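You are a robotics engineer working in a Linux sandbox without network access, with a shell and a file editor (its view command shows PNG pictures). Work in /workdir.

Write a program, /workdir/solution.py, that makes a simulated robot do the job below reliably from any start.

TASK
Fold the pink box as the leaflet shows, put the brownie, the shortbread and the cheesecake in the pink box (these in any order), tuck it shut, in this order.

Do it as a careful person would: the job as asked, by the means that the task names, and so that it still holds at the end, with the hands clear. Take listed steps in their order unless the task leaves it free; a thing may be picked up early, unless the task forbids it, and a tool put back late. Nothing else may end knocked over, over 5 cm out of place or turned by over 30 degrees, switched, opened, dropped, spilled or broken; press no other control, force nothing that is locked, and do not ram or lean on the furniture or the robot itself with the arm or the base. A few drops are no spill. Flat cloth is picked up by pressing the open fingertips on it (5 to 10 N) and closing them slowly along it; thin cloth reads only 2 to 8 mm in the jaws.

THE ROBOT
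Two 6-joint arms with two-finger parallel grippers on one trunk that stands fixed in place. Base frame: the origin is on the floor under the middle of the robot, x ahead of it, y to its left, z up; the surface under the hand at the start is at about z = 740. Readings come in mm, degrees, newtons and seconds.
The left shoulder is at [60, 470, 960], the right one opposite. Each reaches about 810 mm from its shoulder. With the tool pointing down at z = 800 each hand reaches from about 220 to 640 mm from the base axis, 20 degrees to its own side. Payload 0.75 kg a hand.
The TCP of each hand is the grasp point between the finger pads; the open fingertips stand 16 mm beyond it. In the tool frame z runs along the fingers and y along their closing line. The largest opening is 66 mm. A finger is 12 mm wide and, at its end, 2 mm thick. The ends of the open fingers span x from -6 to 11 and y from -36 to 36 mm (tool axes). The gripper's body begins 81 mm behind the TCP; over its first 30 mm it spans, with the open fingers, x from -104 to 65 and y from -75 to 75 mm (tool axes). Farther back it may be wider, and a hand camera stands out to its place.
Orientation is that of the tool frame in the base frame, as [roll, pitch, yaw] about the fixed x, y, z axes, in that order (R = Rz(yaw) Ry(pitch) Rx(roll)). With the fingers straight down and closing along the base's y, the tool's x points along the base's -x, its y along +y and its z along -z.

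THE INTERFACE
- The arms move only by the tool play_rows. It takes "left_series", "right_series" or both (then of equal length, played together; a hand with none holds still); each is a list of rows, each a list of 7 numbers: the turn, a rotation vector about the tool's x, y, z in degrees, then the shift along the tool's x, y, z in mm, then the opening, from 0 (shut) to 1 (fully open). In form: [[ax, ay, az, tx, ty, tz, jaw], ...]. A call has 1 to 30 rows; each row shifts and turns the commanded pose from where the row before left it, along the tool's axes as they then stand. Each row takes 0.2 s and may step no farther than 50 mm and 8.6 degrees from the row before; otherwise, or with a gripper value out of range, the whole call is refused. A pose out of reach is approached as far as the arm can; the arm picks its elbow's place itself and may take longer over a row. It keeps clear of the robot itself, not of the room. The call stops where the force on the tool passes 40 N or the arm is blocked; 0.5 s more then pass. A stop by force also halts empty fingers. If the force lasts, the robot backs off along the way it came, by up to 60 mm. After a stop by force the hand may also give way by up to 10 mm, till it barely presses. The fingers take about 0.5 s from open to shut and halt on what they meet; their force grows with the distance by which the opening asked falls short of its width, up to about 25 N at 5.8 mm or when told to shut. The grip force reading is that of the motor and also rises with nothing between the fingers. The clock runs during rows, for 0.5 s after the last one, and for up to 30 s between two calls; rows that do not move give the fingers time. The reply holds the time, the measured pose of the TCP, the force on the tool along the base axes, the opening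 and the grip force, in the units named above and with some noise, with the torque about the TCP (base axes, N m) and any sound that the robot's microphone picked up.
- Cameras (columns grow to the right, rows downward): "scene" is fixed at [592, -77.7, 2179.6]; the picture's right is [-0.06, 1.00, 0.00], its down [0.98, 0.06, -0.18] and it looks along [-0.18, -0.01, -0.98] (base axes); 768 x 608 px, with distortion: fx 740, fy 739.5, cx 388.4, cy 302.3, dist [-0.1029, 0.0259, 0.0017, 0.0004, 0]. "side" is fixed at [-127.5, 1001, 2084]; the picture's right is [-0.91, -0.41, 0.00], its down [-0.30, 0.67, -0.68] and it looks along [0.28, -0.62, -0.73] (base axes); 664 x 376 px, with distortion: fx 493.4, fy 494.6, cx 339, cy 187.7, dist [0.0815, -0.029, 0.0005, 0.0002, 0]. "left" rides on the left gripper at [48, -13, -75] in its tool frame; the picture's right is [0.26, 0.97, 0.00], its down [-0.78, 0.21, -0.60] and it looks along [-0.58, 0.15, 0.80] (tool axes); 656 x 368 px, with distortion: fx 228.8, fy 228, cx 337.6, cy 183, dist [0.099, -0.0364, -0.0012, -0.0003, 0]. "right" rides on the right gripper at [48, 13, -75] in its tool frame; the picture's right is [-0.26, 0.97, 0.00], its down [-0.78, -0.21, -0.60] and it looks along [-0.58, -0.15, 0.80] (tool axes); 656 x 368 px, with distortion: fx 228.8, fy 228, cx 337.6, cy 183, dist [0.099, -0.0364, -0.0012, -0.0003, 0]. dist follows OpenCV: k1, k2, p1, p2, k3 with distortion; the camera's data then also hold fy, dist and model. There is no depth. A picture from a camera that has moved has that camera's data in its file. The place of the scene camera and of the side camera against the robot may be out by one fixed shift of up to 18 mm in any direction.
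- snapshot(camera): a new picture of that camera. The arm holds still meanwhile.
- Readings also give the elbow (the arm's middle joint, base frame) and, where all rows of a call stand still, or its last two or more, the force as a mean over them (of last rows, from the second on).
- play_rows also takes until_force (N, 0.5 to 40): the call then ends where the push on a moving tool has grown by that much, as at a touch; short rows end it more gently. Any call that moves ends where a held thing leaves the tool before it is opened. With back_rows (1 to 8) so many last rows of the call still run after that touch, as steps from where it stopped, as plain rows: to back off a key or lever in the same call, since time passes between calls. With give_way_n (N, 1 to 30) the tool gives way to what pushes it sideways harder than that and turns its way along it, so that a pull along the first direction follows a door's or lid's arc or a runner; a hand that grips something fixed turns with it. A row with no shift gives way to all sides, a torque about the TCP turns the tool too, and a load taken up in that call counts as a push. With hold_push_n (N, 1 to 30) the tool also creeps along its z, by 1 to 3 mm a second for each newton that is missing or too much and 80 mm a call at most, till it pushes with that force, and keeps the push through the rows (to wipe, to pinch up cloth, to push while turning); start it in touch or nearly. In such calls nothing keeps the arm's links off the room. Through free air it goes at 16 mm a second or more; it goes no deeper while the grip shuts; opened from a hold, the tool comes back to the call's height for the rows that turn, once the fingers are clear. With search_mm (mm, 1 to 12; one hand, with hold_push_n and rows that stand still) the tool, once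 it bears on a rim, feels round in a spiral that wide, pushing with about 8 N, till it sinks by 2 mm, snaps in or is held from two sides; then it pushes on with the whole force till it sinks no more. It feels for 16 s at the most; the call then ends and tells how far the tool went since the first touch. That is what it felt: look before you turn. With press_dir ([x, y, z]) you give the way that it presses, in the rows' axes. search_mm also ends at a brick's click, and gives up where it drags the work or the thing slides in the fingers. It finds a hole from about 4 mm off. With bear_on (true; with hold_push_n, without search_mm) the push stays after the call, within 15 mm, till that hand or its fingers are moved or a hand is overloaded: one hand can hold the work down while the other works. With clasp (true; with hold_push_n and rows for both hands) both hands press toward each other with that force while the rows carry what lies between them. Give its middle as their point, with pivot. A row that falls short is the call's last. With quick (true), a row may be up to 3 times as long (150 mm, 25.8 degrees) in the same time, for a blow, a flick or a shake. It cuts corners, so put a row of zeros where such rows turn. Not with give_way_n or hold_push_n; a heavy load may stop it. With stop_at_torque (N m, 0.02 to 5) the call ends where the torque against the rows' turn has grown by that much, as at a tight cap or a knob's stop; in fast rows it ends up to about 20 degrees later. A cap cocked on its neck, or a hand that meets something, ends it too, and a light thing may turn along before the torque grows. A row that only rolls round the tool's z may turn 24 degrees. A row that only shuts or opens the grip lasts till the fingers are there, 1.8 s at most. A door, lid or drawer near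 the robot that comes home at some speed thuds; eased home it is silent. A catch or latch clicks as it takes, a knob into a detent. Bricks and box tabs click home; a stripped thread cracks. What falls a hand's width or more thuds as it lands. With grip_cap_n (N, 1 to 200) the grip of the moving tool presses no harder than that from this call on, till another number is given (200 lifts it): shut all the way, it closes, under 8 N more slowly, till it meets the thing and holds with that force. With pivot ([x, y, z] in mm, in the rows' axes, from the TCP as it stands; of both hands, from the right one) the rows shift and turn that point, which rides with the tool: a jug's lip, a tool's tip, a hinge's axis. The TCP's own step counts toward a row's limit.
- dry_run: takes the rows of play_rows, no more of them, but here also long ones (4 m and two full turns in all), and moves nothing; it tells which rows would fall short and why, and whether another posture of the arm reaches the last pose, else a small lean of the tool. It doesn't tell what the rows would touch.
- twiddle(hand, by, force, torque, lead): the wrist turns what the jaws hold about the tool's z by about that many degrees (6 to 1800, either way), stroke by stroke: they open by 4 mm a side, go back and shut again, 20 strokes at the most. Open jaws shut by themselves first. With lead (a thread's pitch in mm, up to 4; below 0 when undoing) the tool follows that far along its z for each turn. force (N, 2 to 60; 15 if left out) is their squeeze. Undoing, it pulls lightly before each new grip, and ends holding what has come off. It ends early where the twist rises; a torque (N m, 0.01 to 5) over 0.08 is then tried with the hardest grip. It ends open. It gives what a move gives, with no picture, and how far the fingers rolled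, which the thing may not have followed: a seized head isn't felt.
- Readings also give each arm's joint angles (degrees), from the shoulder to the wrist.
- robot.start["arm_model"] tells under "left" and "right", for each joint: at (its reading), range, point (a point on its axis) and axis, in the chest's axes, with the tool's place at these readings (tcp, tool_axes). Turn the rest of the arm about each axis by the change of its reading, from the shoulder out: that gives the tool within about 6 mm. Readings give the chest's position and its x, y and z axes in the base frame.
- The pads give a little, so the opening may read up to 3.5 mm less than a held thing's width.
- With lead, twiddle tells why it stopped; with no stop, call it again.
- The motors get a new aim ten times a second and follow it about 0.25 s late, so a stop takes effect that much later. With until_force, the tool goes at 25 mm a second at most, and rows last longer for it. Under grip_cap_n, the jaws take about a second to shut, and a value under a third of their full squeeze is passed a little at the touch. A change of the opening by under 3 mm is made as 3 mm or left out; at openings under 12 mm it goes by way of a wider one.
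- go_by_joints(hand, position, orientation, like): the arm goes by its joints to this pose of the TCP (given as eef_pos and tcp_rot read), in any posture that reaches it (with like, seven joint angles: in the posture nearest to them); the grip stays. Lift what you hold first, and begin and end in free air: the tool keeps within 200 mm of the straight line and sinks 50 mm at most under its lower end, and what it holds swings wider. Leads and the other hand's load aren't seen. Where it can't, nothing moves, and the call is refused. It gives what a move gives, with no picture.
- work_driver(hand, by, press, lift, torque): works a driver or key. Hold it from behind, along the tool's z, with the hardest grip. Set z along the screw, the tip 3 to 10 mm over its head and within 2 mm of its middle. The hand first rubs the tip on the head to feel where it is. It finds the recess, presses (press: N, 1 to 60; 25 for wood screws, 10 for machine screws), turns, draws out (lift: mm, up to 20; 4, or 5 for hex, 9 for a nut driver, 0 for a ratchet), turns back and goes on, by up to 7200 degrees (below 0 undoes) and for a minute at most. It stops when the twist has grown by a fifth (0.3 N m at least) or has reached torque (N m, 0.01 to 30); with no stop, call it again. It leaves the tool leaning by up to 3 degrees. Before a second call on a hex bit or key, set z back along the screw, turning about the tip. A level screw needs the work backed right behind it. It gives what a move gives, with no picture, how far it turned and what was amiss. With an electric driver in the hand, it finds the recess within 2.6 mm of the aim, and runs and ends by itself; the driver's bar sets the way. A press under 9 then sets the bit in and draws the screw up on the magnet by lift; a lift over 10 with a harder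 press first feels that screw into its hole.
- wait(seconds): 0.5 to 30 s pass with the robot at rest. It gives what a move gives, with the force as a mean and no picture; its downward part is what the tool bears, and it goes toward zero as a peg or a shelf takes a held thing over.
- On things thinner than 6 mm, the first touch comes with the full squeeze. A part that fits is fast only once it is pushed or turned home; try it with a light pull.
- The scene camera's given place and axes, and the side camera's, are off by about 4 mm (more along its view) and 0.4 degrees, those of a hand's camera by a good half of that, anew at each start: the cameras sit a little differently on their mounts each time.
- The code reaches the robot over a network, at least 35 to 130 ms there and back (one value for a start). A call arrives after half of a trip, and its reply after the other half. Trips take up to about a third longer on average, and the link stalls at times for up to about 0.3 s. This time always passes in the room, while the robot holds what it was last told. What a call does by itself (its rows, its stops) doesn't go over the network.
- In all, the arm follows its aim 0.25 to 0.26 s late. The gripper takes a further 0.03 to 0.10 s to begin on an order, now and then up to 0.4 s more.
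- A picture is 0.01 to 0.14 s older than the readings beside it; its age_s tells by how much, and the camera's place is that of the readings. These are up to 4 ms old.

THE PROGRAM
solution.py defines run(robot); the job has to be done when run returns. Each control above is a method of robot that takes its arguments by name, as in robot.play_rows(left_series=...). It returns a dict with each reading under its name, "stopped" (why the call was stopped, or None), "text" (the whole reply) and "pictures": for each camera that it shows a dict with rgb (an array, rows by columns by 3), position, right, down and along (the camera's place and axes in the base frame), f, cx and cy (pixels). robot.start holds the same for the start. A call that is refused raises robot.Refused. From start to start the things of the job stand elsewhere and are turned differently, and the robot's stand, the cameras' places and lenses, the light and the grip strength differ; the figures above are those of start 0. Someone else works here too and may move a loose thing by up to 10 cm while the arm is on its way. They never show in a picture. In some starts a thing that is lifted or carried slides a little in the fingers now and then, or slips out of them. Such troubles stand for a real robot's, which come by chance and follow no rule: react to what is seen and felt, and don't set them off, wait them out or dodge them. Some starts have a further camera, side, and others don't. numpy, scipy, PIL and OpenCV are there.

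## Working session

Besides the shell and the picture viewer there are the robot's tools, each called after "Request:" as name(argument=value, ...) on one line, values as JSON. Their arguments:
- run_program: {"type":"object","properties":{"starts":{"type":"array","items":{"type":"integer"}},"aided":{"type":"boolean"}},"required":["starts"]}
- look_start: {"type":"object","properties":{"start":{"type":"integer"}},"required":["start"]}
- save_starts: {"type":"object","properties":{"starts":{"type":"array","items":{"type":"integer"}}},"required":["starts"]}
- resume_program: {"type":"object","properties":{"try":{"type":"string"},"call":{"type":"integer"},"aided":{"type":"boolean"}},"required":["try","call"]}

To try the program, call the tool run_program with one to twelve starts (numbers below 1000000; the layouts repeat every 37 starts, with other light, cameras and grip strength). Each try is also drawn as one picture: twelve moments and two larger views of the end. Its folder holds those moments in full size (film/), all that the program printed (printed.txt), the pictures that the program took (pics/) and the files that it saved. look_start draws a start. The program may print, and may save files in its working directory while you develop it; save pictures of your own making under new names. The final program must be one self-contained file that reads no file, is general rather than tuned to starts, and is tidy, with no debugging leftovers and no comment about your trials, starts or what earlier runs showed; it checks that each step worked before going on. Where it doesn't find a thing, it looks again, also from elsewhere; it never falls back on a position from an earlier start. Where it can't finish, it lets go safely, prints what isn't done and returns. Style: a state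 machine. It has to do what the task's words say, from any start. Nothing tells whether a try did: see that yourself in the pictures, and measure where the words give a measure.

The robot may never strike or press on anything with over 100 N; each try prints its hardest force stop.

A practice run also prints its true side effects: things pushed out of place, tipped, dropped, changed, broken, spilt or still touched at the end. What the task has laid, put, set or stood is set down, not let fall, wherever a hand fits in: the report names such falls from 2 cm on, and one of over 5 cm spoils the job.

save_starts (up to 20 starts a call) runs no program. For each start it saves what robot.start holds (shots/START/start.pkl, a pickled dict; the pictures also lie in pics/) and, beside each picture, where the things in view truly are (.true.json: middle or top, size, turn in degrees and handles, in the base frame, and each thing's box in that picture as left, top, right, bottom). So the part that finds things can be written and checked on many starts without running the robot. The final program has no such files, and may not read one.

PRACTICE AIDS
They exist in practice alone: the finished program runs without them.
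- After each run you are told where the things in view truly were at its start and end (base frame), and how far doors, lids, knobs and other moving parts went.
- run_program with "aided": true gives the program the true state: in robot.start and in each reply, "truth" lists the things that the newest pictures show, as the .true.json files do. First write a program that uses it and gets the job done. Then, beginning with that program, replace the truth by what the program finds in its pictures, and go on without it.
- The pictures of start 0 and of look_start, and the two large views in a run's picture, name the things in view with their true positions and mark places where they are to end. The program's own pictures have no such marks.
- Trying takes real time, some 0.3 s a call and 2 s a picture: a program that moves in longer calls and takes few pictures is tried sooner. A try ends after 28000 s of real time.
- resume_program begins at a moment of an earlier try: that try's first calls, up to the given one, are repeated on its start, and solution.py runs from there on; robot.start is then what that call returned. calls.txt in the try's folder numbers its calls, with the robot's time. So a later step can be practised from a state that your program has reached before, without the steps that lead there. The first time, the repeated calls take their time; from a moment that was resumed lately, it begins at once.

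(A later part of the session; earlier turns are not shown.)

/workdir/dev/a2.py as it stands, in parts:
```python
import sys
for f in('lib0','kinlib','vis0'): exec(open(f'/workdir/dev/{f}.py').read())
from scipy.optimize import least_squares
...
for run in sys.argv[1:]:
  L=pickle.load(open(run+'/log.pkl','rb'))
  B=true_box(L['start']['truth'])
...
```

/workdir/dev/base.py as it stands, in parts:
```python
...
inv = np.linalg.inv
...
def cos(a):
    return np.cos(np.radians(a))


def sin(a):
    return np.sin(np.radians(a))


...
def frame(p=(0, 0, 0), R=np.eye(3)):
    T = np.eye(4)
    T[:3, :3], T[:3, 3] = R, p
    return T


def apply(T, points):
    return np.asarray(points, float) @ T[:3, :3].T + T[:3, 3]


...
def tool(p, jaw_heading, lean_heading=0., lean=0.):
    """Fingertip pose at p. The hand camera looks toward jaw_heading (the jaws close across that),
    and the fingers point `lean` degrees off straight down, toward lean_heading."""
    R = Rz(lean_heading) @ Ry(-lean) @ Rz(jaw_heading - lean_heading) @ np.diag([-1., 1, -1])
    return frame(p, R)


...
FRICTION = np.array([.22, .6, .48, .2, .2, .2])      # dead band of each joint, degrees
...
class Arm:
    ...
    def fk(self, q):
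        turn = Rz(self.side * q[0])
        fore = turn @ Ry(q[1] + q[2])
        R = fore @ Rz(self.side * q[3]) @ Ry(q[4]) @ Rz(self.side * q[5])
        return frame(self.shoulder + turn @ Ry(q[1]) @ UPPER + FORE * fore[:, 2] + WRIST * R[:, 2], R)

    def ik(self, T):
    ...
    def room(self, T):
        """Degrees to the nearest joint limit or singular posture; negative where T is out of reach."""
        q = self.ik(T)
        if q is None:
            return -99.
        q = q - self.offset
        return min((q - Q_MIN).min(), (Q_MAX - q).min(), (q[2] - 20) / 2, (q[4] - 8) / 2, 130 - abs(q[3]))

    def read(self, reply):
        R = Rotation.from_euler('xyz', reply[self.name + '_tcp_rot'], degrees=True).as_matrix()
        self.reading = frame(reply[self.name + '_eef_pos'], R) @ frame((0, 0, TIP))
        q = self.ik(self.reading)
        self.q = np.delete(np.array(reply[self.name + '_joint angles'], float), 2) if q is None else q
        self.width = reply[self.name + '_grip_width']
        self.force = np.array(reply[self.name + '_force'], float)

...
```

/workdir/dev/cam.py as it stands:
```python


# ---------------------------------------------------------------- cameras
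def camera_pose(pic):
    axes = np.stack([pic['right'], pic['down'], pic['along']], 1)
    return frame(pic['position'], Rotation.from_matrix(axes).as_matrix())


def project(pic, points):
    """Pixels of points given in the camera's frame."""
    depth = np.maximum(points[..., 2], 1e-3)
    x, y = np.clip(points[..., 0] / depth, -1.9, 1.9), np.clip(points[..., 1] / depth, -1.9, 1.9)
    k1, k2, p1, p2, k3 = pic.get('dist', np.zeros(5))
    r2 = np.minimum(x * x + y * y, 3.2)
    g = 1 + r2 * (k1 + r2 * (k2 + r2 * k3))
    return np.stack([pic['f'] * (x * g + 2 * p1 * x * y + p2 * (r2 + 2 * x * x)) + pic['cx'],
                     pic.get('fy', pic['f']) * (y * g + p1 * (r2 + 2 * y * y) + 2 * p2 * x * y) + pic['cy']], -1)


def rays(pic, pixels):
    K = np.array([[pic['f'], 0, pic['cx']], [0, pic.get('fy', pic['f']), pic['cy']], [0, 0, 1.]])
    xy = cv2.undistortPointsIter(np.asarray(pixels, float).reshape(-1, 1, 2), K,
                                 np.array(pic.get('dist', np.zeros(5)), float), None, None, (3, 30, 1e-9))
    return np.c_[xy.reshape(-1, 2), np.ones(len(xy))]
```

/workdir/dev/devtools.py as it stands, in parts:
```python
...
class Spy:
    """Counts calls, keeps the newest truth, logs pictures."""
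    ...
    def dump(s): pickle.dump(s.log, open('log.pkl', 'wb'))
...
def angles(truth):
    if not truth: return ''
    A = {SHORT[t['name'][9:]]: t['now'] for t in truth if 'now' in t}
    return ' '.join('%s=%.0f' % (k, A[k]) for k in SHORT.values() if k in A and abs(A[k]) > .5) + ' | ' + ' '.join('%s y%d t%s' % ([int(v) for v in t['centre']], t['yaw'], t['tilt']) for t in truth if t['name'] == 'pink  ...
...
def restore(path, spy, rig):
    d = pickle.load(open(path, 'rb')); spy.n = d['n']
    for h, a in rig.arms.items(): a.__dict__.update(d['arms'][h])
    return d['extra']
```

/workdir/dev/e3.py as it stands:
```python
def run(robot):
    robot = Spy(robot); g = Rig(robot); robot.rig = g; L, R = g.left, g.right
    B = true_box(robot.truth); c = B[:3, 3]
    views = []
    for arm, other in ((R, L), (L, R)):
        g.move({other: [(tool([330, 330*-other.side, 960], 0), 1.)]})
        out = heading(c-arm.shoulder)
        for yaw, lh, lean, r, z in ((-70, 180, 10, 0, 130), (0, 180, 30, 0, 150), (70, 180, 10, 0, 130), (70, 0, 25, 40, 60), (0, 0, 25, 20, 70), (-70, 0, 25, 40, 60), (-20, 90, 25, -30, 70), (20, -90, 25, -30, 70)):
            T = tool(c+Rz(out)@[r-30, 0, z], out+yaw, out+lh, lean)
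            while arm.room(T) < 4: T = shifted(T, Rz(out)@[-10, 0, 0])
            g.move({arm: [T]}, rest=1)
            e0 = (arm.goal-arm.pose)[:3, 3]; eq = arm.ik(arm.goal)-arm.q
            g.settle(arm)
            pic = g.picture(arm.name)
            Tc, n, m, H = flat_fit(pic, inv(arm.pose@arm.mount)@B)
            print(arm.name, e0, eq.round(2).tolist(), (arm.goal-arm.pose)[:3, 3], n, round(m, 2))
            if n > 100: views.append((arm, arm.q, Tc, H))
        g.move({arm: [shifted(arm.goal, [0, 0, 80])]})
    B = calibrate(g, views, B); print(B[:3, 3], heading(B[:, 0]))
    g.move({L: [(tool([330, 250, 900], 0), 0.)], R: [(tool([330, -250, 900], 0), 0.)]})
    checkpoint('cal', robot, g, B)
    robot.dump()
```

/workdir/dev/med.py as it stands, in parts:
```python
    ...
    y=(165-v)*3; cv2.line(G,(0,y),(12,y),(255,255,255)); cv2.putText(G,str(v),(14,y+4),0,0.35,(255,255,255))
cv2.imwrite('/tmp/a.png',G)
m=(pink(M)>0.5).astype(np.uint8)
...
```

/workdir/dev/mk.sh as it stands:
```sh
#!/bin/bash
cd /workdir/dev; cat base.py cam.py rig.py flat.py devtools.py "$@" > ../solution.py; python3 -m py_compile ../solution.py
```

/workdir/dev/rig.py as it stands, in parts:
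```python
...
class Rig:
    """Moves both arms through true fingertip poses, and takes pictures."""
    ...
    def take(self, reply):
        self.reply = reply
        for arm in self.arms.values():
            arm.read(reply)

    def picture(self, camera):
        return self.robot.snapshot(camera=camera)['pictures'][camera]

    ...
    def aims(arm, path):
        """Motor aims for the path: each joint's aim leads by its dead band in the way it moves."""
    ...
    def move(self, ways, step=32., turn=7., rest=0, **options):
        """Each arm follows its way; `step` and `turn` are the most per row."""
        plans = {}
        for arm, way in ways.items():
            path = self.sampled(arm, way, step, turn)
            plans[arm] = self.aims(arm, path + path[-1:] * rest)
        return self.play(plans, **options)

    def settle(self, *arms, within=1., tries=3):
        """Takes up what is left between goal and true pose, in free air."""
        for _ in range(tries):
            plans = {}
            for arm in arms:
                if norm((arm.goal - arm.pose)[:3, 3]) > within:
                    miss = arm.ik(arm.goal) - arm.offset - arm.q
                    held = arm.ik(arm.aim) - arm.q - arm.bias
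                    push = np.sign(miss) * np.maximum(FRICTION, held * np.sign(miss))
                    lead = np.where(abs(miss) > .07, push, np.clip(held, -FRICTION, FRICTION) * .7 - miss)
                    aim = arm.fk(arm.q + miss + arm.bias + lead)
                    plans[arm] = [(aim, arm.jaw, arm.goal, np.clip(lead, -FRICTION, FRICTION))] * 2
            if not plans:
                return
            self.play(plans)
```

Request:
run_program(starts=[18])

```text
start 18: the program ran to its end; ended at 97 s after 69 calls; force stops 0; side effects: none; picture: runs/008_start18/film.png
truly, at the start (base frame, mm): pink box middle [335.0, -12.0, 741.0], turned -178.0 degrees; brownie middle [355.0, 224.0, 751.0], turned -164.0 degrees; pink box inside top [335.0, -14.0, 743.0], turned -178.0 degrees; shortbread middle [318.0, 339.0, 749.0], turned 163.0 degrees; cheesecake middle [488.0, 273.0, 751.0], turned -134.0 degrees; pink box right side middle [218.0, -16.0, 741.0], turned to 0.0 degrees (shut 90.0, open 0.0); pink box back wall middle [339.0, -135.0, 741.0], turned to -0.0 degrees (shut 90.0, open 0.0); pink box right back ear middle [222.0, -138.0, 741.0], turned to 0.0 degrees (shut 90.0, open 0.0); pink box front wall middle [331.0, 110.0, 741.0], turned to -0.0 degrees (shut 90.0, open 0.0); pink box right front ear middle [214.0, 106.0, 741.0], turned to -0.0 degrees (shut 90.0, open 0.0); pink box left side middle [452.0, -8.0, 741.0], turned to 0.0 degrees (shut 90.0, open 0.0); pink box wall top middle [330.0, 139.0, 741.0], turned to -0.0 degrees (shut 90.0, open 0.0); pink box left back ear middle [456.0, -130.0, 741.0], turned to 0.0 degrees (shut 90.0, open 0.0); pink box inner wall middle [329.0, 167.0, 741.0], turned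 to 0.0 degrees (shut 90.0, open 0.0); pink box left front ear middle [447.0, 114.0, 741.0], turned to -0.0 degrees (shut 90.0, open 0.0); pink box lid middle [343.0, -251.0, 741.0], turned to 0.0 degrees (shut 90.0, open 0.0)
truly, at the end (base frame, mm): pink box middle [335.0, -12.0, 741.0], turned -178.0 degrees; brownie middle [355.0, 224.0, 751.0], turned -164.0 degrees; pink box inside top [335.0, -14.0, 743.0], turned -178.0 degrees; shortbread middle [318.0, 339.0, 749.0], turned 163.0 degrees; cheesecake middle [488.0, 273.0, 751.0], turned -134.0 degrees; pink box lid middle [343.0, -251.0, 741.0], turned to 0.0 degrees (shut 90.0, open 0.0); pink box left lid wing middle [450.0, -251.0, 741.0], turned to 0.0 degrees (shut 90.0, open 0.0); pink box back wall middle [339.0, -135.0, 741.0], turned to -0.0 degrees (shut 90.0, open 0.0); pink box inner wall middle [329.0, 167.0, 741.0], turned to 0.0 degrees (shut 90.0, open 0.0); pink box left back ear middle [456.0, -130.0, 741.0], turned to 0.0 degrees (shut 90.0, open 0.0); pink box wall top middle [330.0, 139.0, 741.0], turned to -0.0 degrees (shut 90.0, open 0.0); pink box front wall middle [331.0, 110.0, 741.0], turned to -0.0 degrees (shut 90.0, open 0.0); pink box left front ear middle [447.0, 114.0, 741.0], turned to -0.0 degrees (shut 90.0, open 0.0); pink box right lid wing middle [236.0, -259.0, 741.0], turned to 0.0 degrees (shut 90.0, open 0.0); pink box lid flap middle [346.0, -364.0, 741.0], turned to 0.0 degrees (shut 90.0, open 0.0); pink box right back ear middle [222.0, -138.0, 741.0], turned to 0.0 degrees (shut 90.0, open 0.0)
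truly, parts that move: pink box right side turns from 90 (shut) to 0 (open) degrees: 0 at the start, 0 to 0 on the way, 0 at the end; pink box back wall turns from 90 (shut) to 0 (open) degrees: -0 at the start, -0 to -0 on the way, -0 at the end; pink box right back ear turns from 90 (shut) to 0 (open) degrees: 0 at the start, 0 to 0 on the way, 0 at the end; pink box front wall turns from 90 (shut) to 0 (open) degrees: -0 at the start, -0 to -0 on the way, -0 at the end; pink box right front ear turns from 90 (shut) to 0 (open) degrees: -0 at the start, -0 to -0 on the way, -0 at the end; pink box left side turns from 90 (shut) to 0 (open) degrees: 0 at the start, 0 to 0 on the way, 0 at the end; pink box wall top turns from 90 (shut) to 0 (open) degrees: -0 at the start, -0 to -0 on the way, -0 at the end; pink box left back ear turns from 90 (shut) to 0 (open) degrees: 0 at the start, 0 to 0 on the way, 0 at the end
.12,  0.04, -0.29]), array([-0.3, -0.7,  3.2])) (array([ 0.32,  0.07, -0.25, -0.98,  0.05,  0.83]), array([-4. , -4. , -0.5]))
small (array([ 0.03, -0.38,  0.03,  0.09,  0.28, -0.62]), array([ 0.4, -0.9,  1.8])) (array([ 0.24,  0.06, -0.41, -1.05,  0.14,  0.69]), array([-3.9, -3.7,  0.7]))
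small (array([-0.01, -0.7 ,  0.2 ,  0.23,  0.1 , -0.33]), array([-0.8,  0.8, -0.4])) (array([ 0.11,  0.09, -0.28, -0.79, -0.06,  0.72]), array([-4.7, -2.9,  0.9]))
small (array([-0.33, -0.62,  0.21,  0.21,  0.15, -0.44]), array([ 0.1, -1.1,  2.2])) (array([ 0.12,  0.21, -0.22, -0.79, -0.23,  0.43]), array([-3.9, -3.5,  0.1]))
small (array([-0.11, -0.38,  0.22,  0.14, -0.17, -0.28]), array([ 2.1, -0.5,  2.2])) (array([ 0.25,  0.19, -0.34, -0.98,  0.03,  0.85]), array([-3.2, -3. ,  0.2]))
[0, 0, -4] [-0.17  0.62  1.8 ] [ 1.08 -0.92 -0.1 ] [ 0.24  0.2  -0.3  -0.97  0.33  0.75]
[0, 0, -4] [-0.27  1.04  2.1 ] [ 1.18 -0.9   0.4 ] [ 0.2   0.13 -0.3  -0.88  0.35  0.57]
[0, 0, -4] [-0.67  1.24  1.7 ] [ 1.88 -0.72 -0.2 ] [ 0.2   0.33 -0.48 -0.98  0.39  0.64]
[0, 0, -4] [-0.37  1.32  2.  ] [ 1.78 -0.8  -0.2 ] [ 0.16  0.27 -0.4  -0.89  0.3   0.55]
[4, 0, 0] [1.46 1.39 2.6 ] [ 4.2 -1.4  0.4] [ 0.01  0.27 -0.53 -1.17  0.11  0.76]
[4, 0, 0] [1.76 1.62 2.4 ] [ 3.9  -1.52 -0.  ] [ 0.06  0.29 -0.48 -1.27  0.09  0.75]
[4, 0, 0] [1.06 1.82 2.3 ] [ 3.9 -1.7  0.6] [ 0.    0.18 -0.44 -1.16  0.09  0.73]
[4, 0, 0] [1.66 1.72 2.1 ] [ 3.6 -2.   0.7] [-0.01  0.11 -0.34 -1.16  0.06  0.71]
[0, 4, 0] [0.41 1.22 2.9 ] [ 2.6 -0.9  1.1] [ 0.2   0.04 -0.33 -1.16  0.12  0.71]
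[0, 4, 0] [0.84 1.92 2.6 ] [ 2.5  -0.32  0.4 ] [ 0.31  0.19 -0.41 -1.25  0.12  0.87]
[0, 4, 0] [0.74 1.62 3.4 ] [ 2.1  -0.52  0.9 ] [ 0.32  0.08 -0.34 -1.25  0.17  0.87]
[0, 4, 0] [0.84 1.84 2.7 ] [ 2.42 -0.3   0.5 ] [ 0.3   0.1  -0.28 -1.22 -0.04  0.84]
[0, 0, 4] [0.84 1.84 2.7 ] [ 2.85 -0.74  2.1 ] [ 0.17 -0.16 -0.21 -1.1  -0.04  0.43]
[0, 0, 4] [1.04 1.24 3.1 ] [ 2.72 -0.87  1.2 ] [ 0.17 -0.01 -0.25 -1.11 -0.01  0.43]
[0, 0, 4] [1.04 1.24 3.  ] [ 2.52 -1.07  1.5 ] [ 0.17 -0.09 -0.2  -1.11  0.01  0.51]
[0, 0, 4] [1.14 1.24 3.1 ] [ 2.85 -1.04  1.8 ] [ 0.14 -0.15 -0.16 -1.08 -0.11  0.45]
[-4, 0, 0] [-0.39  1.24  2.5 ] [0.89 0.4  1.4 ] [ 0.48 -0.05 -0.23 -1.13  0.15  0.72]
[-4, 0, 0] [-0.49  1.14  2.8 ] [ 1.07 -0.92  0.8 ] [ 0.33 -0.02 -0.15 -1.15  0.18  0.69]
[-4, 0, 0] [-0.49  1.14  3.2 ] [ 0.97 -0.72  0.6 ] [ 0.36  0.01 -0.15 -1.15  0.16  0.63]
[-4, 0, 0] [-0.99  0.54  2.9 ] [ 0.97 -0.52  1.3 ] [ 0.38 -0.04 -0.24 -1.16  0.3   0.67]
```

```bash
cd /workdir; R=$(ls -d runs/* | tail -1); sed 's/array//g' $R/printed.txt | head -20
```

```text
plain (([ 0.21, -0.12, -0.04, -0.14, -0.  , -0.02]), ([ 0.9, -0.3,  1.9])) (([ 0.06,  0.19, -0.46, -0.82,  0.16,  0.59]), ([-3.6, -3.4,  0. ]))
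plain (([ 0.01, -0.26,  0.07,  0.28,  0.01, -0.43]), ([ 0.1, -0.7,  1.1])) (([ 0.03,  0.01, -0.33, -0.79,  0.08,  0.44]), ([-3.9, -3.5, -0.7]))
plain (([ 0.11, -0.09, -0.24,  0.  ,  0.33, -0.39]), ([1. , 0. , 2.8])) (([-0.02,  0.23, -0.42, -0.63, -0.03,  0.3 ]), ([-5. , -3.8,  0.2]))
plain (([ 0.16, -0.56,  0.27,  0.07, -0.13, -0.18]), ([0.5, 0.6, 1.4])) (([-0.02,  0.27, -0.69, -0.89,  0.24,  0.14]), ([-4.5, -3.1,  0.1]))
plain (([ 0.04, -0.17, -0.07, -0.05,  0.02, -0.13]), ([ 0.4, -1.1,  2.3])) (([-0.08,  0.14, -0.24, -0.86, -0.22,  0.16]), ([-3.4, -2.8,  0.8]))
rand (([ 0.08, -0.3 ,  0.23,  0.19, -0.05, -0.52]), ([ 0.9, -0.5,  2.8])) (([ 0.2 ,  0.17, -0.59, -0.98,  0.29,  0.71]), ([-4.5, -3.9,  0.4]))
rand (([ 0.1 , -0.22,  0.21,  0.02, -0.13, -0.41]), ([1.2, 0.1, 0.9])) (([ 0.24,  0.13, -0.23, -0.89, -0.09,  0.69]), ([-3.5, -3. ,  0. ]))
rand (([-0.06, -0.39,  0.07,  0.46,  0.02, -0.6 ]), ([ 0.4, -0.7,  2. ])) (([ 0.19, -0.07, -0.06, -0.79, -0.12,  0.5 ]), ([-3.7, -3.7,  1.6]))
rand (([-0.04, -0.38,  0.1 ,  0.21,  0.02, -0.65]), ([1.8, 0.1, 2.3])) (([ 0.24,  0.17, -0.4 , -0.72,  0.07,  0.71]), ([-3.6, -4.1, -0.8]))
rand (([-0.01, -0.33, -0.14,  0.07,  0.05, -0.35]), ([-1.1,  0.4,  1.3])) (([ 0.09,  0.06, -0.27, -0.93, -0.19,  0.56]), ([-4.9, -3.3,  0.7]))
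rand (([-0.06, -0.46,  0.34,  0.14, -0.22, -0.43]), ([0.4, 0. , 3.1])) (([ 0.18,  0.07, -0.22, -0.89, -0.03,  0.44]), ([-2.9, -3.1,  0.5]))
rand (([-0.11, -0.47,  0.13,  0.12,  0.14, -0.17]), ([0.1, 0. , 1.4])) (([ 0.31, -0.06,  0.05, -0.98, -0.11,  0.81]), ([-3. , -2.9, -0.5]))
rand (([ 0.13, -0.42,  0.08,  0.05,  0.06, -0.29]), ([ 1.3, -0.6,  2.4])) (([ 0.28,  0.21, -0.34, -0.89, -0.06,  0.53]), ([-3.8, -3.4, -0.1]))
rand (([ 0.04, -0.29, -0.06, -0.  ,  0.35, -0.26]), ([1.1, 0.2, 2.7])) (([ 0.11,  0.24, -0.19, -0.77,  0.07,  0.7 ]), ([-2.3, -2.5,  0.6]))
rand (([-0.03, -0.29,  0.05,  0.12,  0.04, -0.29]), ([-0.3, -0.7,  3.2])) (([ 0.32,  0.07, -0.25, -0.98,  0.05,  0.83]), ([-4. , -4. , -0.5]))
small (([ 0.03, -0.38,  0.03,  0.09,  0.28, -0.62]), ([ 0.4, -0.9,  1.8])) (([ 0.24,  0.06, -0.41, -1.05,  0.14,  0.69]), ([-3.9, -3.7,  0.7]))
small (([-0.01, -0.7 ,  0.2 ,  0.23,  0.1 , -0.33]), ([-0.8,  0.8, -0.4])) (([ 0.11,  0.09, -0.28, -0.79, -0.06,  0.72]), ([-4.7, -2.9,  0.9]))
small (([-0.33, -0.62,  0.21,  0.21,  0.15, -0.44]), ([ 0.1, -1.1,  2.2])) (([ 0.12,  0.21, -0.22, -0.79, -0.23,  0.43]), ([-3.9, -3.5,  0.1]))
small (([-0.11, -0.38,  0.22,  0.14, -0.17, -0.28]), ([ 2.1, -0.5,  2.2])) (([ 0.25,  0.19, -0.34, -0.98,  0.03,  0.85]), ([-3.2, -3. ,  0.2]))
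[0, 0, -4] [-0.17  0.62  1.8 ] [ 1.08 -0.92 -0.1 ] [ 0.24  0.2  -0.3  -0.97  0.33  0.75]
```

```bash
cd /workdir; python3 - <<'E'
s=open('dev/rig.py').read()
s=s.replace('''    def settle(self,''','''    def travel(self, ways, **options):
        """A move that ends in free air; what it misses its goal by corrects the later aims."""
        done = self.move(ways, **options)
        if done:
            for arm in ways:
                arm.bias = arm.bias + .5 * np.clip(arm.ik(arm.goal) - arm.offset - arm.q, -1.5, 1.5)
        return done

    def settle(self,''')
s=s.replace('''                    miss = arm.ik(arm.goal) - arm.offset - arm.q
                    held = arm.ik(arm.aim) - arm.q - arm.bias
                    push = np.sign(miss) * np.maximum(FRICTION, held * np.sign(miss))
                    lead = np.where(abs(miss) > .07, push, np.clip(held, -FRICTION, FRICTION) * .7 - miss)
                    aim = arm.fk(arm.q + miss + arm.bias + lead)
                    plans[arm] = [(aim, arm.jaw, arm.goal, np.clip(lead, -FRICTION, FRICTION))] * 2
''','''                    wanted = arm.ik(arm.goal) - arm.offset
                    miss = wanted - arm.q
                    same = (miss * arm.lead > 0) & (abs(arm.lead) > .8 * FRICTION)
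                    lead = np.where(abs(miss) > .07, np.sign(miss) * FRICTION * .85, arm.lead * .7)
                    arm.bias = arm.bias + np.where(same, .6, .25) * np.clip(miss, -1, 1)
                    plans[arm] = [(arm.fk(wanted + arm.bias + lead), arm.jaw, arm.goal, lead)] * 2
''')
open('dev/rig.py','w').write(s)
s=open('dev/e3.py').read().replace('g.move({arm: [T]}, rest=1)','g.travel({arm: [T]})').replace('            g.settle(arm)\n','').replace("g.move({L: [(tool([330, 250","g.travel({L: [(tool([330, 250")
s=s.replace("    robot.dump()","""    g.travel({L: [(tool([350, 60, 900], -90, -90, 60), 1.)]})
    for yaw, jaw in ((0, 1), (90, 1), (90, 0)):
        g.travel({R: [(tool([365, -110, 830], yaw), jaw)]}, rest=3); g.settle(R); print((R.goal-R.pose)[:3, 3]); g.picture('left'); g.picture('right')
    robot.dump()""")
open('dev/e3.py','w').write(s)
E
dev/mk.sh e3.py
```

```text
(no output)
```

Request:
run_program(starts=[18], aided=true)

```text
start 18: the program ran to its end; ended at 67 s after 50 calls; force stops 0; side effects: none; picture: runs/009_start18/film.png
truly, at the start (base frame, mm): pink box middle [335.0, -12.0, 741.0], turned -178.0 degrees; brownie middle [355.0, 224.0, 751.0], turned -164.0 degrees; pink box inside top [335.0, -14.0, 743.0], turned -178.0 degrees; shortbread middle [318.0, 339.0, 749.0], turned 163.0 degrees; cheesecake middle [488.0, 273.0, 751.0], turned -134.0 degrees; pink box right side middle [218.0, -16.0, 741.0], turned to 0.0 degrees (shut 90.0, open 0.0); pink box back wall middle [339.0, -135.0, 741.0], turned to -0.0 degrees (shut 90.0, open 0.0); pink box right back ear middle [222.0, -138.0, 741.0], turned to 0.0 degrees (shut 90.0, open 0.0); pink box front wall middle [331.0, 110.0,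 741.0], turned to -0.0 degrees (shut 90.0, open 0.0); pink box right front ear middle [214.0, 106.0, 741.0], turned to -0.0 degrees (shut 90.0, open 0.0); pink box left side middle [452.0, -8.0, 741.0], turned to 0.0 degrees (shut 90.0, open 0.0); pink box wall top middle [330.0, 139.0, 741.0], turned to -0.0 degrees (shut 90.0, open 0.0); pink box left back ear middle [456.0, -130.0, 741.0], turned to 0.0 degrees (shut 90.0, open 0.0); pink box inner wall middle [329.0, 167.0, 741.0], turned to 0.0 degrees (shut 90.0, open 0.0); pink box left front ear middle [447.0, 114.0, 741.0], turned to -0.0 degrees (shut 90.0, open 0.0); pink box lid middle [343.0, -251.0, 741.0], turned to 0.0 degrees (shut 90.0, open 0.0)
truly, at the end (base frame, mm): pink box middle [335.0, -12.0, 741.0], turned -178.0 degrees; brownie middle [355.0, 224.0, 751.0], turned -164.0 degrees; pink box inside top [335.0, -14.0, 743.0], turned -178.0 degrees; shortbread middle [318.0, 339.0, 749.0], turned 163.0 degrees; cheesecake middle [488.0, 273.0, 751.0], turned -134.0 degrees; pink box back wall middle [339.0, -135.0, 741.0], turned to -0.0 degrees (shut 90.0, open 0.0); pink box left back ear middle [456.0, -130.0, 741.0], turned to 0.0 degrees (shut 90.0, open 0.0); pink box left side middle [452.0, -8.0, 741.0], turned to 0.0 degrees (shut 90.0, open 0.0); pink box front wall middle [331.0, 110.0, 741.0], turned to -0.0 degrees (shut 90.0, open 0.0); pink box lid middle [343.0, -251.0, 741.0], turned to 0.0 degrees (shut 90.0, open 0.0); pink box right back ear middle [222.0, -138.0, 741.0], turned to 0.0 degrees (shut 90.0, open 0.0); pink box wall top middle [330.0, 139.0, 741.0], turned to -0.0 degrees (shut 90.0, open 0.0); pink box left lid wing middle [450.0, -251.0, 741.0], turned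 to 0.0 degrees (shut 90.0, open 0.0); pink box inner wall middle [329.0, 167.0, 741.0], turned to 0.0 degrees (shut 90.0, open 0.0); pink box left front ear middle [447.0, 114.0, 741.0], turned to -0.0 degrees (shut 90.0, open 0.0); pink box right side middle [218.0, -16.0, 741.0], turned to 0.0 degrees (shut 90.0, open 0.0)
truly, parts that move: pink box right side turns from 90 (shut) to 0 (open) degrees: 0 at the start, 0 to 0 on the way, 0 at the end; pink box back wall turns from 90 (shut) to 0 (open) degrees: -0 at the start, -0 to -0 on the way, -0 at the end; pink box right back ear turns from 90 (shut) to 0 (open) degrees: 0 at the start, 0 to 0 on the way, 0 at the end; pink box front wall turns from 90 (shut) to 0 (open) degrees: -0 at the start, -0 to -0 on the way, -0 at the end; pink box right front ear turns from 90 (shut) to 0 (open) degrees: -0 at the start, -0 to -0 on the way, -0 at the end; pink box left side turns from 90 (shut) to 0 (open) degrees: 0 at the start, 0 to 0 on the way, 0 at the end; pink box wall top turns from 90 (shut) to 0 (open) degrees: -0 at the start, -0 to -0 on the way, -0 at the end; pink box left back ear turns from 90 (shut) to 0 (open) degrees: 0 at the start, 0 to 0 on the way, 0 at the end
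3
right [ 0.7 -0.3 -0.3] [-0.08, 0.12, -0.16, -0.07, 0.15, 0.05] [ 0.7 -0.3 -0.3] 175 0.1
right [-1.3 -2.2 -1.2] [0.07, -0.0, 0.31, 0.01, 0.19, -0.08] [-1.3 -2.2 -1.2] 124 0.4
left [-0.5 -2.   4.5] [-0.13, -0.62, 0.2, 0.7, -0.38, -0.42] [-0.5 -2.   4.5] 325 0.13
left [-1.   1.2  2.4] [-0.03, -1.1, 1.6, 0.16, -0.7, 0.67] [-1.   1.2  2.4] 205 0.12
left [-1.5 -2.8  6. ] [0.28, -0.42, -0.44, 0.03, 0.24, 0.1] [-1.5 -2.8  6. ] 174 0.12
left [ 1.1 -1.6  0.9] [-0.08, 0.08, -0.24, 0.33, -0.18, -0.41] [ 1.1 -1.6  0.9] 159 0.09
left [ 1.5 -1.1 -0.2] [-0.07, 0.32, -0.58, -0.03, 0.36, 0.06] [ 1.5 -1.1 -0.2] 231 0.11
left [ 0.2 -0.6 -2.4] [-0.05, 0.4, -0.26, 0.35, -0.02, -0.56] [ 0.2 -0.6 -2.4] 235 0.12
left [-0.7 -0.8 -0.6] [0.13, 0.35, -0.5, 0.03, 0.48, 0.19] [-0.7 -0.8 -0.6] 192 0.17
left [-2.1  1.2 -1.6] [0.12, 0.18, 0.01, -0.14, 0.39, 0.19] [-2.1  1.2 -1.6] 230 0.11
left offset [-0.27, -0.16, 0.44, -0.37, 1.24, -0.29] mount [0.51, 0.25, 2.66, -0.01, -0.04, -0.04]
right offset [0.89, -0.11, 0.04, -0.94, -0.75, 2.64] mount [0.99, -0.73, -1.48, 0.09, -0.37, -0.23]
   right [59.  42.5 58.9  0.  88.8 69.9] [0.26, 0.26, 0.05, -0.03, -0.02, 0.06]
   right [ 58.9  57.1  32.3   0.  120.8   0.2] [-0.16, 0.42, 0.14, 0.04, 0.03, 0.07]
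   right [ 59.4  42.8  58.7  -0.2  88.4 -69.7] [-1.03, 0.15, -0.35, -0.01, 0.19, 0.03]
   right [ 59.   33.2  94.1   0.3  28.  -70.3] [-1.86, -0.62, 0.41, -0.21, 0.22, -0.15]
   right [59.  28.9 99.8  0.3 26.  -0.4] [-3.06, 1.02, 0.64, 0.19, 0.5, 0.2]
   right [59.  33.1 94.3 -0.  27.5 70.2] [0.97, 0.99, 0.11, 0.19, -0.36, 0.03]
   right [48.2 36.9 85.  27.1 65.6 -3.9] [-1.48, 0.03, 0.12, 0.19, 0.3, -0.13]
   right [ 69.8  37.   84.5 -27.1  65.6   3.9] [9.63, -8.72, -8.24, -2.37, -0.66, -1.75]
   left [ 60.4  49.1  47.4  -0.7  94.3 -69.6] [-0.31, 0.57, 0.5, 0.03, 0.03, 0.08]
   left [ 60.3  57.5  32.   -0.2 120.8  -0.7] [0.61, 0.38, -0.16, 0.18, 0.04, -0.14]
   left [60.  48.9 48.  -0.  93.7 69.9] [-2.13, 0.52, 0.39, 0.1, 0.44, 0.06]
   left [60.4 36.5 88.2 -0.3 30.7 70.4] [1.66, -0.28, 0.59, -0.14, -0.33, 0.01]
   left [60.4 32.  94.1  0.  28.7 -0.1] [-0.68, -0.21, -0.29, -0.11, 0.08, 0.07]
   left [ 60.3  36.2  88.2  -0.4  30.5 -69.4] [-0.04, -0.62, -0.1, -0.14, -0.04, 0.06]
   left [ 70.6  40.1  78.7 -26.6  67.9   1.7] [1.89, 0.72, 0.3, 0.15, -0.29, -0.17]
   left [49.7 40.3 78.2 26.7 68.  -2.1] [0.11, 0.36, -0.39, 0.07, -0.09, -0.07]
[332.4  -9.7 740.4] 92.122869967719
CHECKPOINT cal call 37
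[-0.9  0.5  0.1]
[ 0.6 -0.5  0.3]
[ 0.7 -0.5  0.4]
```

```bash
cd /workdir; R=$(ls -d runs/* | tail -1); head -18 $R/printed.txt; cat > dev/a3.py <<'E'
import sys
for f in('base','cam','devtools'): exec(open(f'/workdir/dev/{f}.py').read())
L=pickle.load(open(sys.argv[1]+'/log.pkl','rb'))
out=[]
for e,ax,off in zip([e for e in L if e['cam']=='left'][-3:],(0,1,1),(-35,0,0)):
    C=e['arms']['left']['pose']@e['arms']['left']['mount'];T=inv(C)@e['arms']['right']['pose']
    S=3;A,Zz=np.meshgrid(np.arange(-110,110,1/S),np.arange(-200,20,1/S))
    P=np.zeros(A.shape+(3,));P[...,ax]=A;P[...,2]=Zz;P[...,1-ax]=-off
    m=project(e['pic'],apply(T,P)).astype(np.float32)
    im=cv2.remap(e['pic']['rgb'][...,::-1],m[...,0],m[...,1],cv2.INTER_CUBIC)
    im=(255*(im/255)**.6).astype(np.uint8)
    for a in range(-100,110,20): cv2.line(im,((a+110)*S,0),((a+110)*S,999),(0,160,0)); cv2.putText(im,str(a),((a+110)*S,12),0,.4,(0,0,255))
    for z in range(-200,20,20): cv2.line(im,(0,(z+200)*S),(999,(z+200)*S),(0,160,0)); cv2.putText(im,str(z),(0,(z+200)*S),0,.4,(0,0,255))
    out.append(im); print(inv(T)[:3,3])
cv2.imwrite('/tmp/a.png',np.hstack(out))
E
python3 dev/a3.py $R
```

```text
right [0.9 1.5 0.7] [0.0, 0.2, -0.54, -0.01, 0.13, 0.08] [0.9 1.5 0.7] 292 0.24
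right [-1.5 -0.7  0.3] [0.11, -1.04, 1.88, -0.0, -1.04, -0.18] [-1.5 -0.7  0.3] 285 0.13
right [ 2.1 -1.2  3.2] [-0.35, -0.11, -0.4, 0.17, 0.55, -0.28] [ 2.1 -1.2  3.2] 206 0.11
right [ 1.3  1.  -0.4] [-0.02, 0.16, -0.09, -0.26, -0.41, 0.26] [ 1.3  1.  -0.4] 132 0.12
right [ 0.8  0.5 -1. ] [0.02, 0.34, -0.49, -0.33, 0.45, 0.38] [ 0.8  0.5 -1. ] 164 0.12
right [ 0.   0.6 -1.5] [0.02, 0.29, -0.23, 0.02, 0.07, -0.16] [ 0.   0.6 -1.5] 127 0.13
right [ 0.7 -0.3 -0.3] [-0.08, 0.12, -0.16, -0.07, 0.15, 0.05] [ 0.7 -0.3 -0.3] 175 0.1
right [-1.3 -2.2 -1.2] [0.07, -0.0, 0.31, 0.01, 0.19, -0.08] [-1.3 -2.2 -1.2] 124 0.4
left [-0.5 -2.   4.5] [-0.13, -0.62, 0.2, 0.7, -0.38, -0.42] [-0.5 -2.   4.5] 325 0.13
left [-1.   1.2  2.4] [-0.03, -1.1, 1.6, 0.16, -0.7, 0.67] [-1.   1.2  2.4] 205 0.12
left [-1.5 -2.8  6. ] [0.28, -0.42, -0.44, 0.03, 0.24, 0.1] [-1.5 -2.8  6. ] 174 0.12
left [ 1.1 -1.6  0.9] [-0.08, 0.08, -0.24, 0.33, -0.18, -0.41] [ 1.1 -1.6  0.9] 159 0.09
left [ 1.5 -1.1 -0.2] [-0.07, 0.32, -0.58, -0.03, 0.36, 0.06] [ 1.5 -1.1 -0.2] 231 0.11
left [ 0.2 -0.6 -2.4] [-0.05, 0.4, -0.26, 0.35, -0.02, -0.56] [ 0.2 -0.6 -2.4] 235 0.12
left [-0.7 -0.8 -0.6] [0.13, 0.35, -0.5, 0.03, 0.48, 0.19] [-0.7 -0.8 -0.6] 192 0.17
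left [-2.1  1.2 -1.6] [0.12, 0.18, 0.01, -0.14, 0.39, 0.19] [-2.1  1.2 -1.6] 230 0.11
left offset [-0.27, -0.16, 0.44, -0.37, 1.24, -0.29] mount [0.51, 0.25, 2.66, -0.01, -0.04, -0.04]
right offset [0.89, -0.11, 0.04, -0.94, -0.75, 2.64] mount [0.99, -0.73, -1.48, 0.09, -0.37, -0.23]
[ 27.5 269.1 -76. ]
[-267.7   26.5  -76.8]
[-268.    23.8  -77. ]
```

View /tmp/a.png

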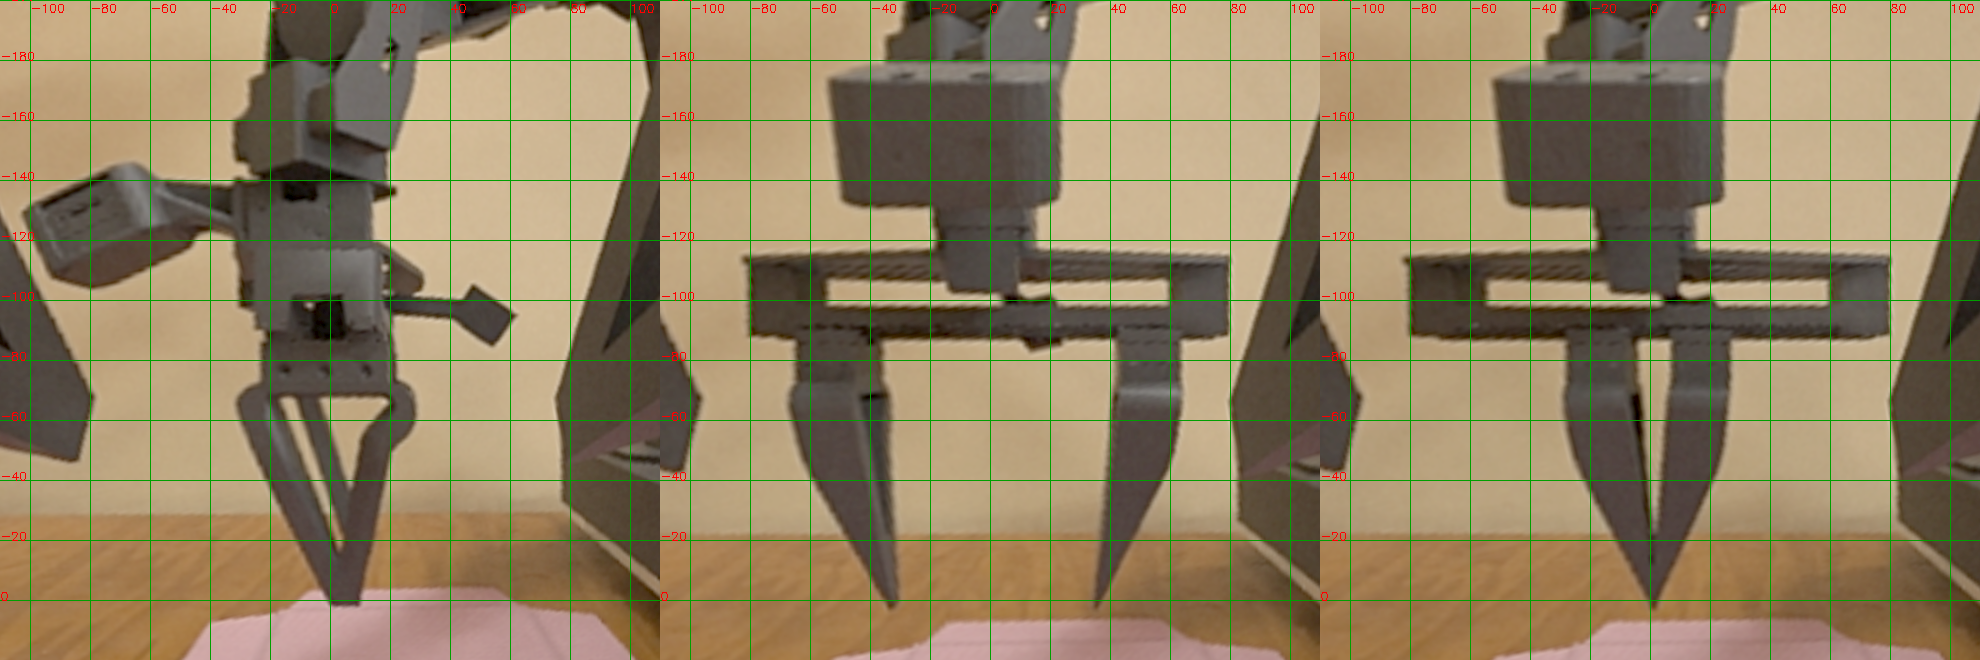

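```bash
cd /workdir; cat > dev/xp.py <<'E'
def begin(robot, ck):
    global rb, g, L, R, B
    rb = Spy(robot); g = Rig(rb); rb.rig = g; L, R = g.left, g.right
    B = restore('/workdir/runs/'+ck, rb, g)
    return rb
def bt(p, jh, lh=0., lean=0., at=(4, 0, 0)):
    return B @ tool(p, jh, lh, lean) @ frame(-np.array(at, float))
def where(a, at=(4, 0, 0)): return apply(inv(B) @ a.pose, at)
def rep(tag, a=None, at=(4, 0, 0)):
    print(rb.n, tag, '' if a is None else '%s want %s F %s w %.1f' % (where(a, at), apply(inv(B)@a.goal, at), B[:3, :3].T@a.force, a.width), angles(rb.truth))
E
cat > dev/e6.py <<'E'
def run(robot):
    begin(robot, '009_start18/ck_cal.pkl')
    g.picture('scene')
    g.travel({L: [bt([60, -10, 20], 0, 180, 25)]})
    g.move({L: [bt([60, -10, -6], 0, 180, 25)]}, step=8); rep('hold', L)
    at = (4, -33, 0)
    P = lambda v, z, lean=10: bt([-50, v, z], 180, 60, lean, at)
    print(apply(inv(B)@P(-150, 20), [(4, -33, 0), (4, 33, 0)]))
    if apply(inv(B)@P(-150, 20), (4, 33, 0))[1] < -150: at = (4, 33, 0)
    print([R.room(P(-150, z)) for z in (0, 20, 50)])
    g.travel({R: [(P(-152, 60), 1.), P(-152, 12)]}); g.settle(R); rep('above', R, at)
    for z in (6, 2, 0, -2, -4):
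        g.move({R: [P(-152, z)]}, step=2); rep('down', R, at)
    for v in (-148, -144, -141, -138):
        g.move({R: [P(v, -3)]}, step=2); rep('in', R, at)
    g.picture('right')
    for a in (5, 10, 15, 20, 30, 45, 60, 75, 90):
        g.move({R: [P(-91.5-46*cos(a), 46*sin(a)-3)]}, step=3); rep('arc%d' % a, R, at)
        if a in (20, 60): g.picture('right')
    g.picture('right'); g.picture('left')
    g.move({R: [P(-120, 40)]}, step=5); rep('back', R, at)
    g.move({R: [P(-145, 30)]}, step=5); rep('back', R, at)
    g.move({R: [P(-145, 90)]}); rep('up', R, at)
    for i in range(3): g.take(rb.wait(seconds=5)); rep('wait')
    rb.dump()
E
dev/mk.sh xp.py e6.py
```

```text
(no output)
```

Request:
resume_program(try="009_start18", call=37, aided=true)

```text
start 18: the program ran to its end; ended at 106 s after 36 calls; force stops 0; side effects: treat box is still touched; picture: runs/010_start18/film.png
truly, at the start (base frame, mm): pink box middle [335.0, -12.0, 741.0], turned -178.0 degrees; brownie middle [355.0, 224.0, 751.0], turned -164.0 degrees; pink box inside top [335.0, -14.0, 743.0], turned -178.0 degrees; shortbread middle [318.0, 339.0, 749.0], turned 163.0 degrees; cheesecake middle [488.0, 273.0, 751.0], turned -134.0 degrees; pink box right side middle [218.0, -16.0, 741.0], turned to 0.0 degrees (shut 90.0, open 0.0); pink box back wall middle [339.0, -135.0, 741.0], turned to -0.0 degrees (shut 90.0, open 0.0); pink box right back ear middle [222.0, -138.0, 741.0], turned to 0.0 degrees (shut 90.0, open 0.0); pink box front wall middle [331.0, 110.0, 741.0], turned to -0.0 degrees (shut 90.0, open 0.0); pink box right front ear middle [214.0, 106.0, 741.0], turned to -0.0 degrees (shut 90.0, open 0.0); pink box left side middle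 [452.0, -8.0, 741.0], turned to 0.0 degrees (shut 90.0, open 0.0); pink box wall top middle [330.0, 139.0, 741.0], turned to -0.0 degrees (shut 90.0, open 0.0); pink box left back ear middle [456.0, -130.0, 741.0], turned to 0.0 degrees (shut 90.0, open 0.0); pink box inner wall middle [329.0, 167.0, 741.0], turned to 0.0 degrees (shut 90.0, open 0.0); pink box left front ear middle [447.0, 114.0, 741.0], turned to -0.0 degrees (shut 90.0, open 0.0); pink box lid middle [343.0, -251.0, 741.0], turned to 0.0 degrees (shut 90.0, open 0.0)
truly, at the end (base frame, mm): pink box middle [337.0, -20.0, 741.0], turned -179.0 degrees; brownie middle [355.0, 224.0, 751.0], turned -164.0 degrees; pink box inside top [337.0, -22.0, 743.0], turned -179.0 degrees; shortbread middle [318.0, 339.0, 749.0], turned 163.0 degrees; cheesecake middle [488.0, 273.0, 751.0], turned -134.0 degrees; pink box front wall middle [335.0, 102.0, 741.0], turned to 0.0 degrees (shut 90.0, open 0.0); pink box wall top middle [335.0, 131.0, 742.0], turned to -0.0 degrees (shut 90.0, open 0.0); pink box inner wall middle [334.0, 159.0, 742.0], turned to -0.0 degrees (shut 90.0, open 0.0); pink box left front ear middle [452.0, 104.0, 742.0], turned to 0.0 degrees (shut 90.0, open 0.0); pink box left side middle [454.0, -18.0, 741.0], turned to 0.0 degrees (shut 90.0, open 0.0); pink box left back ear middle [456.0, -140.0, 742.0], turned to 0.0 degrees (shut 90.0, open 0.0); pink box right front ear middle [218.0, 100.0, 742.0], turned to 0.0 degrees (shut 90.0, open 0.0); pink box right side middle [220.0, -22.0, 742.0], turned to 0.0 degrees (shut 90.0, open 0.0); pink box back wall middle [339.0, -143.0, 742.0], turned to 0.0 degrees (shut 90.0, open 0.0); pink box left lid wing middle [448.0,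 -261.0, 742.0], turned to 0.0 degrees (shut 90.0, open 0.0); pink box right back ear middle [222.0, -144.0, 742.0], turned to 0.0 degrees (shut 90.0, open 0.0)
truly, parts that move: pink box right side turns from 90 (shut) to 0 (open) degrees: 0 at the start, 0 to 0 on the way, 0 at the end; pink box back wall turns from 90 (shut) to 0 (open) degrees: -0 at the start, -0 to -0 on the way, 0 at the end; pink box right back ear turns from 90 (shut) to 0 (open) degrees: 0 at the start, 0 to 0 on the way, 0 at the end; pink box front wall turns from 90 (shut) to 0 (open) degrees: -0 at the start, -0 to -0 on the way, 0 at the end; pink box right front ear turns from 90 (shut) to 0 (open) degrees: -0 at the start, -0 to -0 on the way, 0 at the end; pink box left side turns from 90 (shut) to 0 (open) degrees: 0 at the start, 0 to 0 on the way, 0 at the end; pink box wall top turns from 90 (shut) to 0 (open) degrees: -0 at the start, -0 to -0 on the way, -0 at the end; pink box left back ear turns from 90 (shut) to 0 (open) degrees: 0 at the start, 0 to 0 on the way, 0 at the end
9.5 -2.8] w 65.9  | [338, -18, 741] y-178 t0
45 down [ -48.8 -151.6   10.5] want [ -50. -152.    6.] F [-1.4  1.2  2. ] w 65.9  | [338, -18, 741] y-178 t0
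46 down [ -49.2 -151.5    5.6] want [ -50. -152.    2.] F [-1.7  1.7  2.2] w 65.9  | [338, -19, 741] y-178 t0
47 down [ -49.2 -151.3    4.4] want [ -50. -152.   -0.] F [-2.3  2.8  1.8] w 65.9  | [338, -19, 741] y-178 t0
48 down [ -49.4 -151.     1.3] want [ -50. -152.   -2.] F [-4.2  3.9  1.6] w 65.9  | [338, -19, 741] y-178 t0
49 down [ -49.4 -151.     0.8] want [ -50. -152.   -4.] F [-6.4  6.6  3.9] w 65.9  | [338, -19, 741] y-178 t0
50 in [ -49.2 -150.6    0.9] want [ -50. -148.   -3.] F [  7.8 -10.6  -3.1] w 65.9  | [338, -19, 741] y-178 t0
51 in [ -50.5 -147.5    1. ] want [ -50. -144.   -3.] F [  7.8 -10.4  -1.7] w 65.9  | [338, -19, 741] y-178 t0
52 in [ -50.7 -146.1    0.8] want [ -50. -141.   -3.] F [  6.3 -10.7  -2.2] w 65.9  | [338, -19, 741] y-178 t0
53 in [ -52.  -145.     1.1] want [ -50. -138.   -3.] F [  7.7 -12.3  -3. ] w 65.9  | [337, -19, 741] y-179 t0
55 arc5 [ -52.1 -139.9    4. ] want [ -50.  -137.3    1. ] F [ 3.6 -7.4 -2. ] w 65.9  | [337, -20, 741] y-179 t0
56 arc10 [ -50.2 -134.9    5. ] want [ -50.  -136.8    5. ] F [ 5.3 -7.4 -3.3] w 65.9  | [337, -20, 741] y-179 t0
57 arc15 [ -50.1 -134.7    8.6] want [ -50.  -135.9    8.9] F [ 6.8 -9.5 -3.8] w 65.9  | [337, -20, 741] y-179 t0
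58 arc20 [ -49.9 -133.2   12.8] want [ -50.  -134.7   12.7] F [  7.8 -10.2  -3.6] w 65.9  | [337, -20, 741] y-179 t0
60 arc30 [ -50.7 -129.8   20.2] want [ -50.  -131.3   20. ] F [ 7.4 -8.9 -2. ] w 65.9  | [337, -20, 741] y-179 t0
61 arc45 [ -49.9 -124.2   30.6] want [ -50.  -124.    29.5] F [ 6.8 -8.9 -2.9] w 65.9  | [337, -20, 741] y-179 t0
62 arc60 [ -49.8 -114.7   37.5] want [ -50.  -114.5   36.8] F [ 6.9 -8.1 -2.1] w 65.9  | [337, -20, 741] y-179 t0
64 arc75 [ -50.2 -102.8   42.8] want [ -50.  -103.4   41.4] F [ 7.  -7.3 -1.3] w 65.9  | [337, -20, 741] y-179 t0
65 arc90 [-49.9 -91.4  44.5] want [-50.  -91.5  43. ] F [ 6.4 -7.1 -2.1] w 65.9  | [337, -20, 741] y-179 t0
68 back [ -48.3 -118.6   45.3] want [ -50. -120.   40.] F [-6.2  7.1  1.3] w 65.9  | [337, -20, 741] y-179 t0
69 back [ -48.2 -143.9   34.2] want [ -50. -145.   30.] F [-7.5  8.2  1.2] w 65.9  | [337, -20, 741] y-179 t0
70 up [ -49.1 -143.3   89.2] want [ -50. -145.   90.] F [-1.2  0.8 -2.7] w 65.9  | [337, -20, 741] y-179 t0
71 wait   | [337, -20, 741] y-179 t0
72 wait   | [337, -20, 741] y-179 t0
73 wait   | [337, -20, 741] y-179 t0
```

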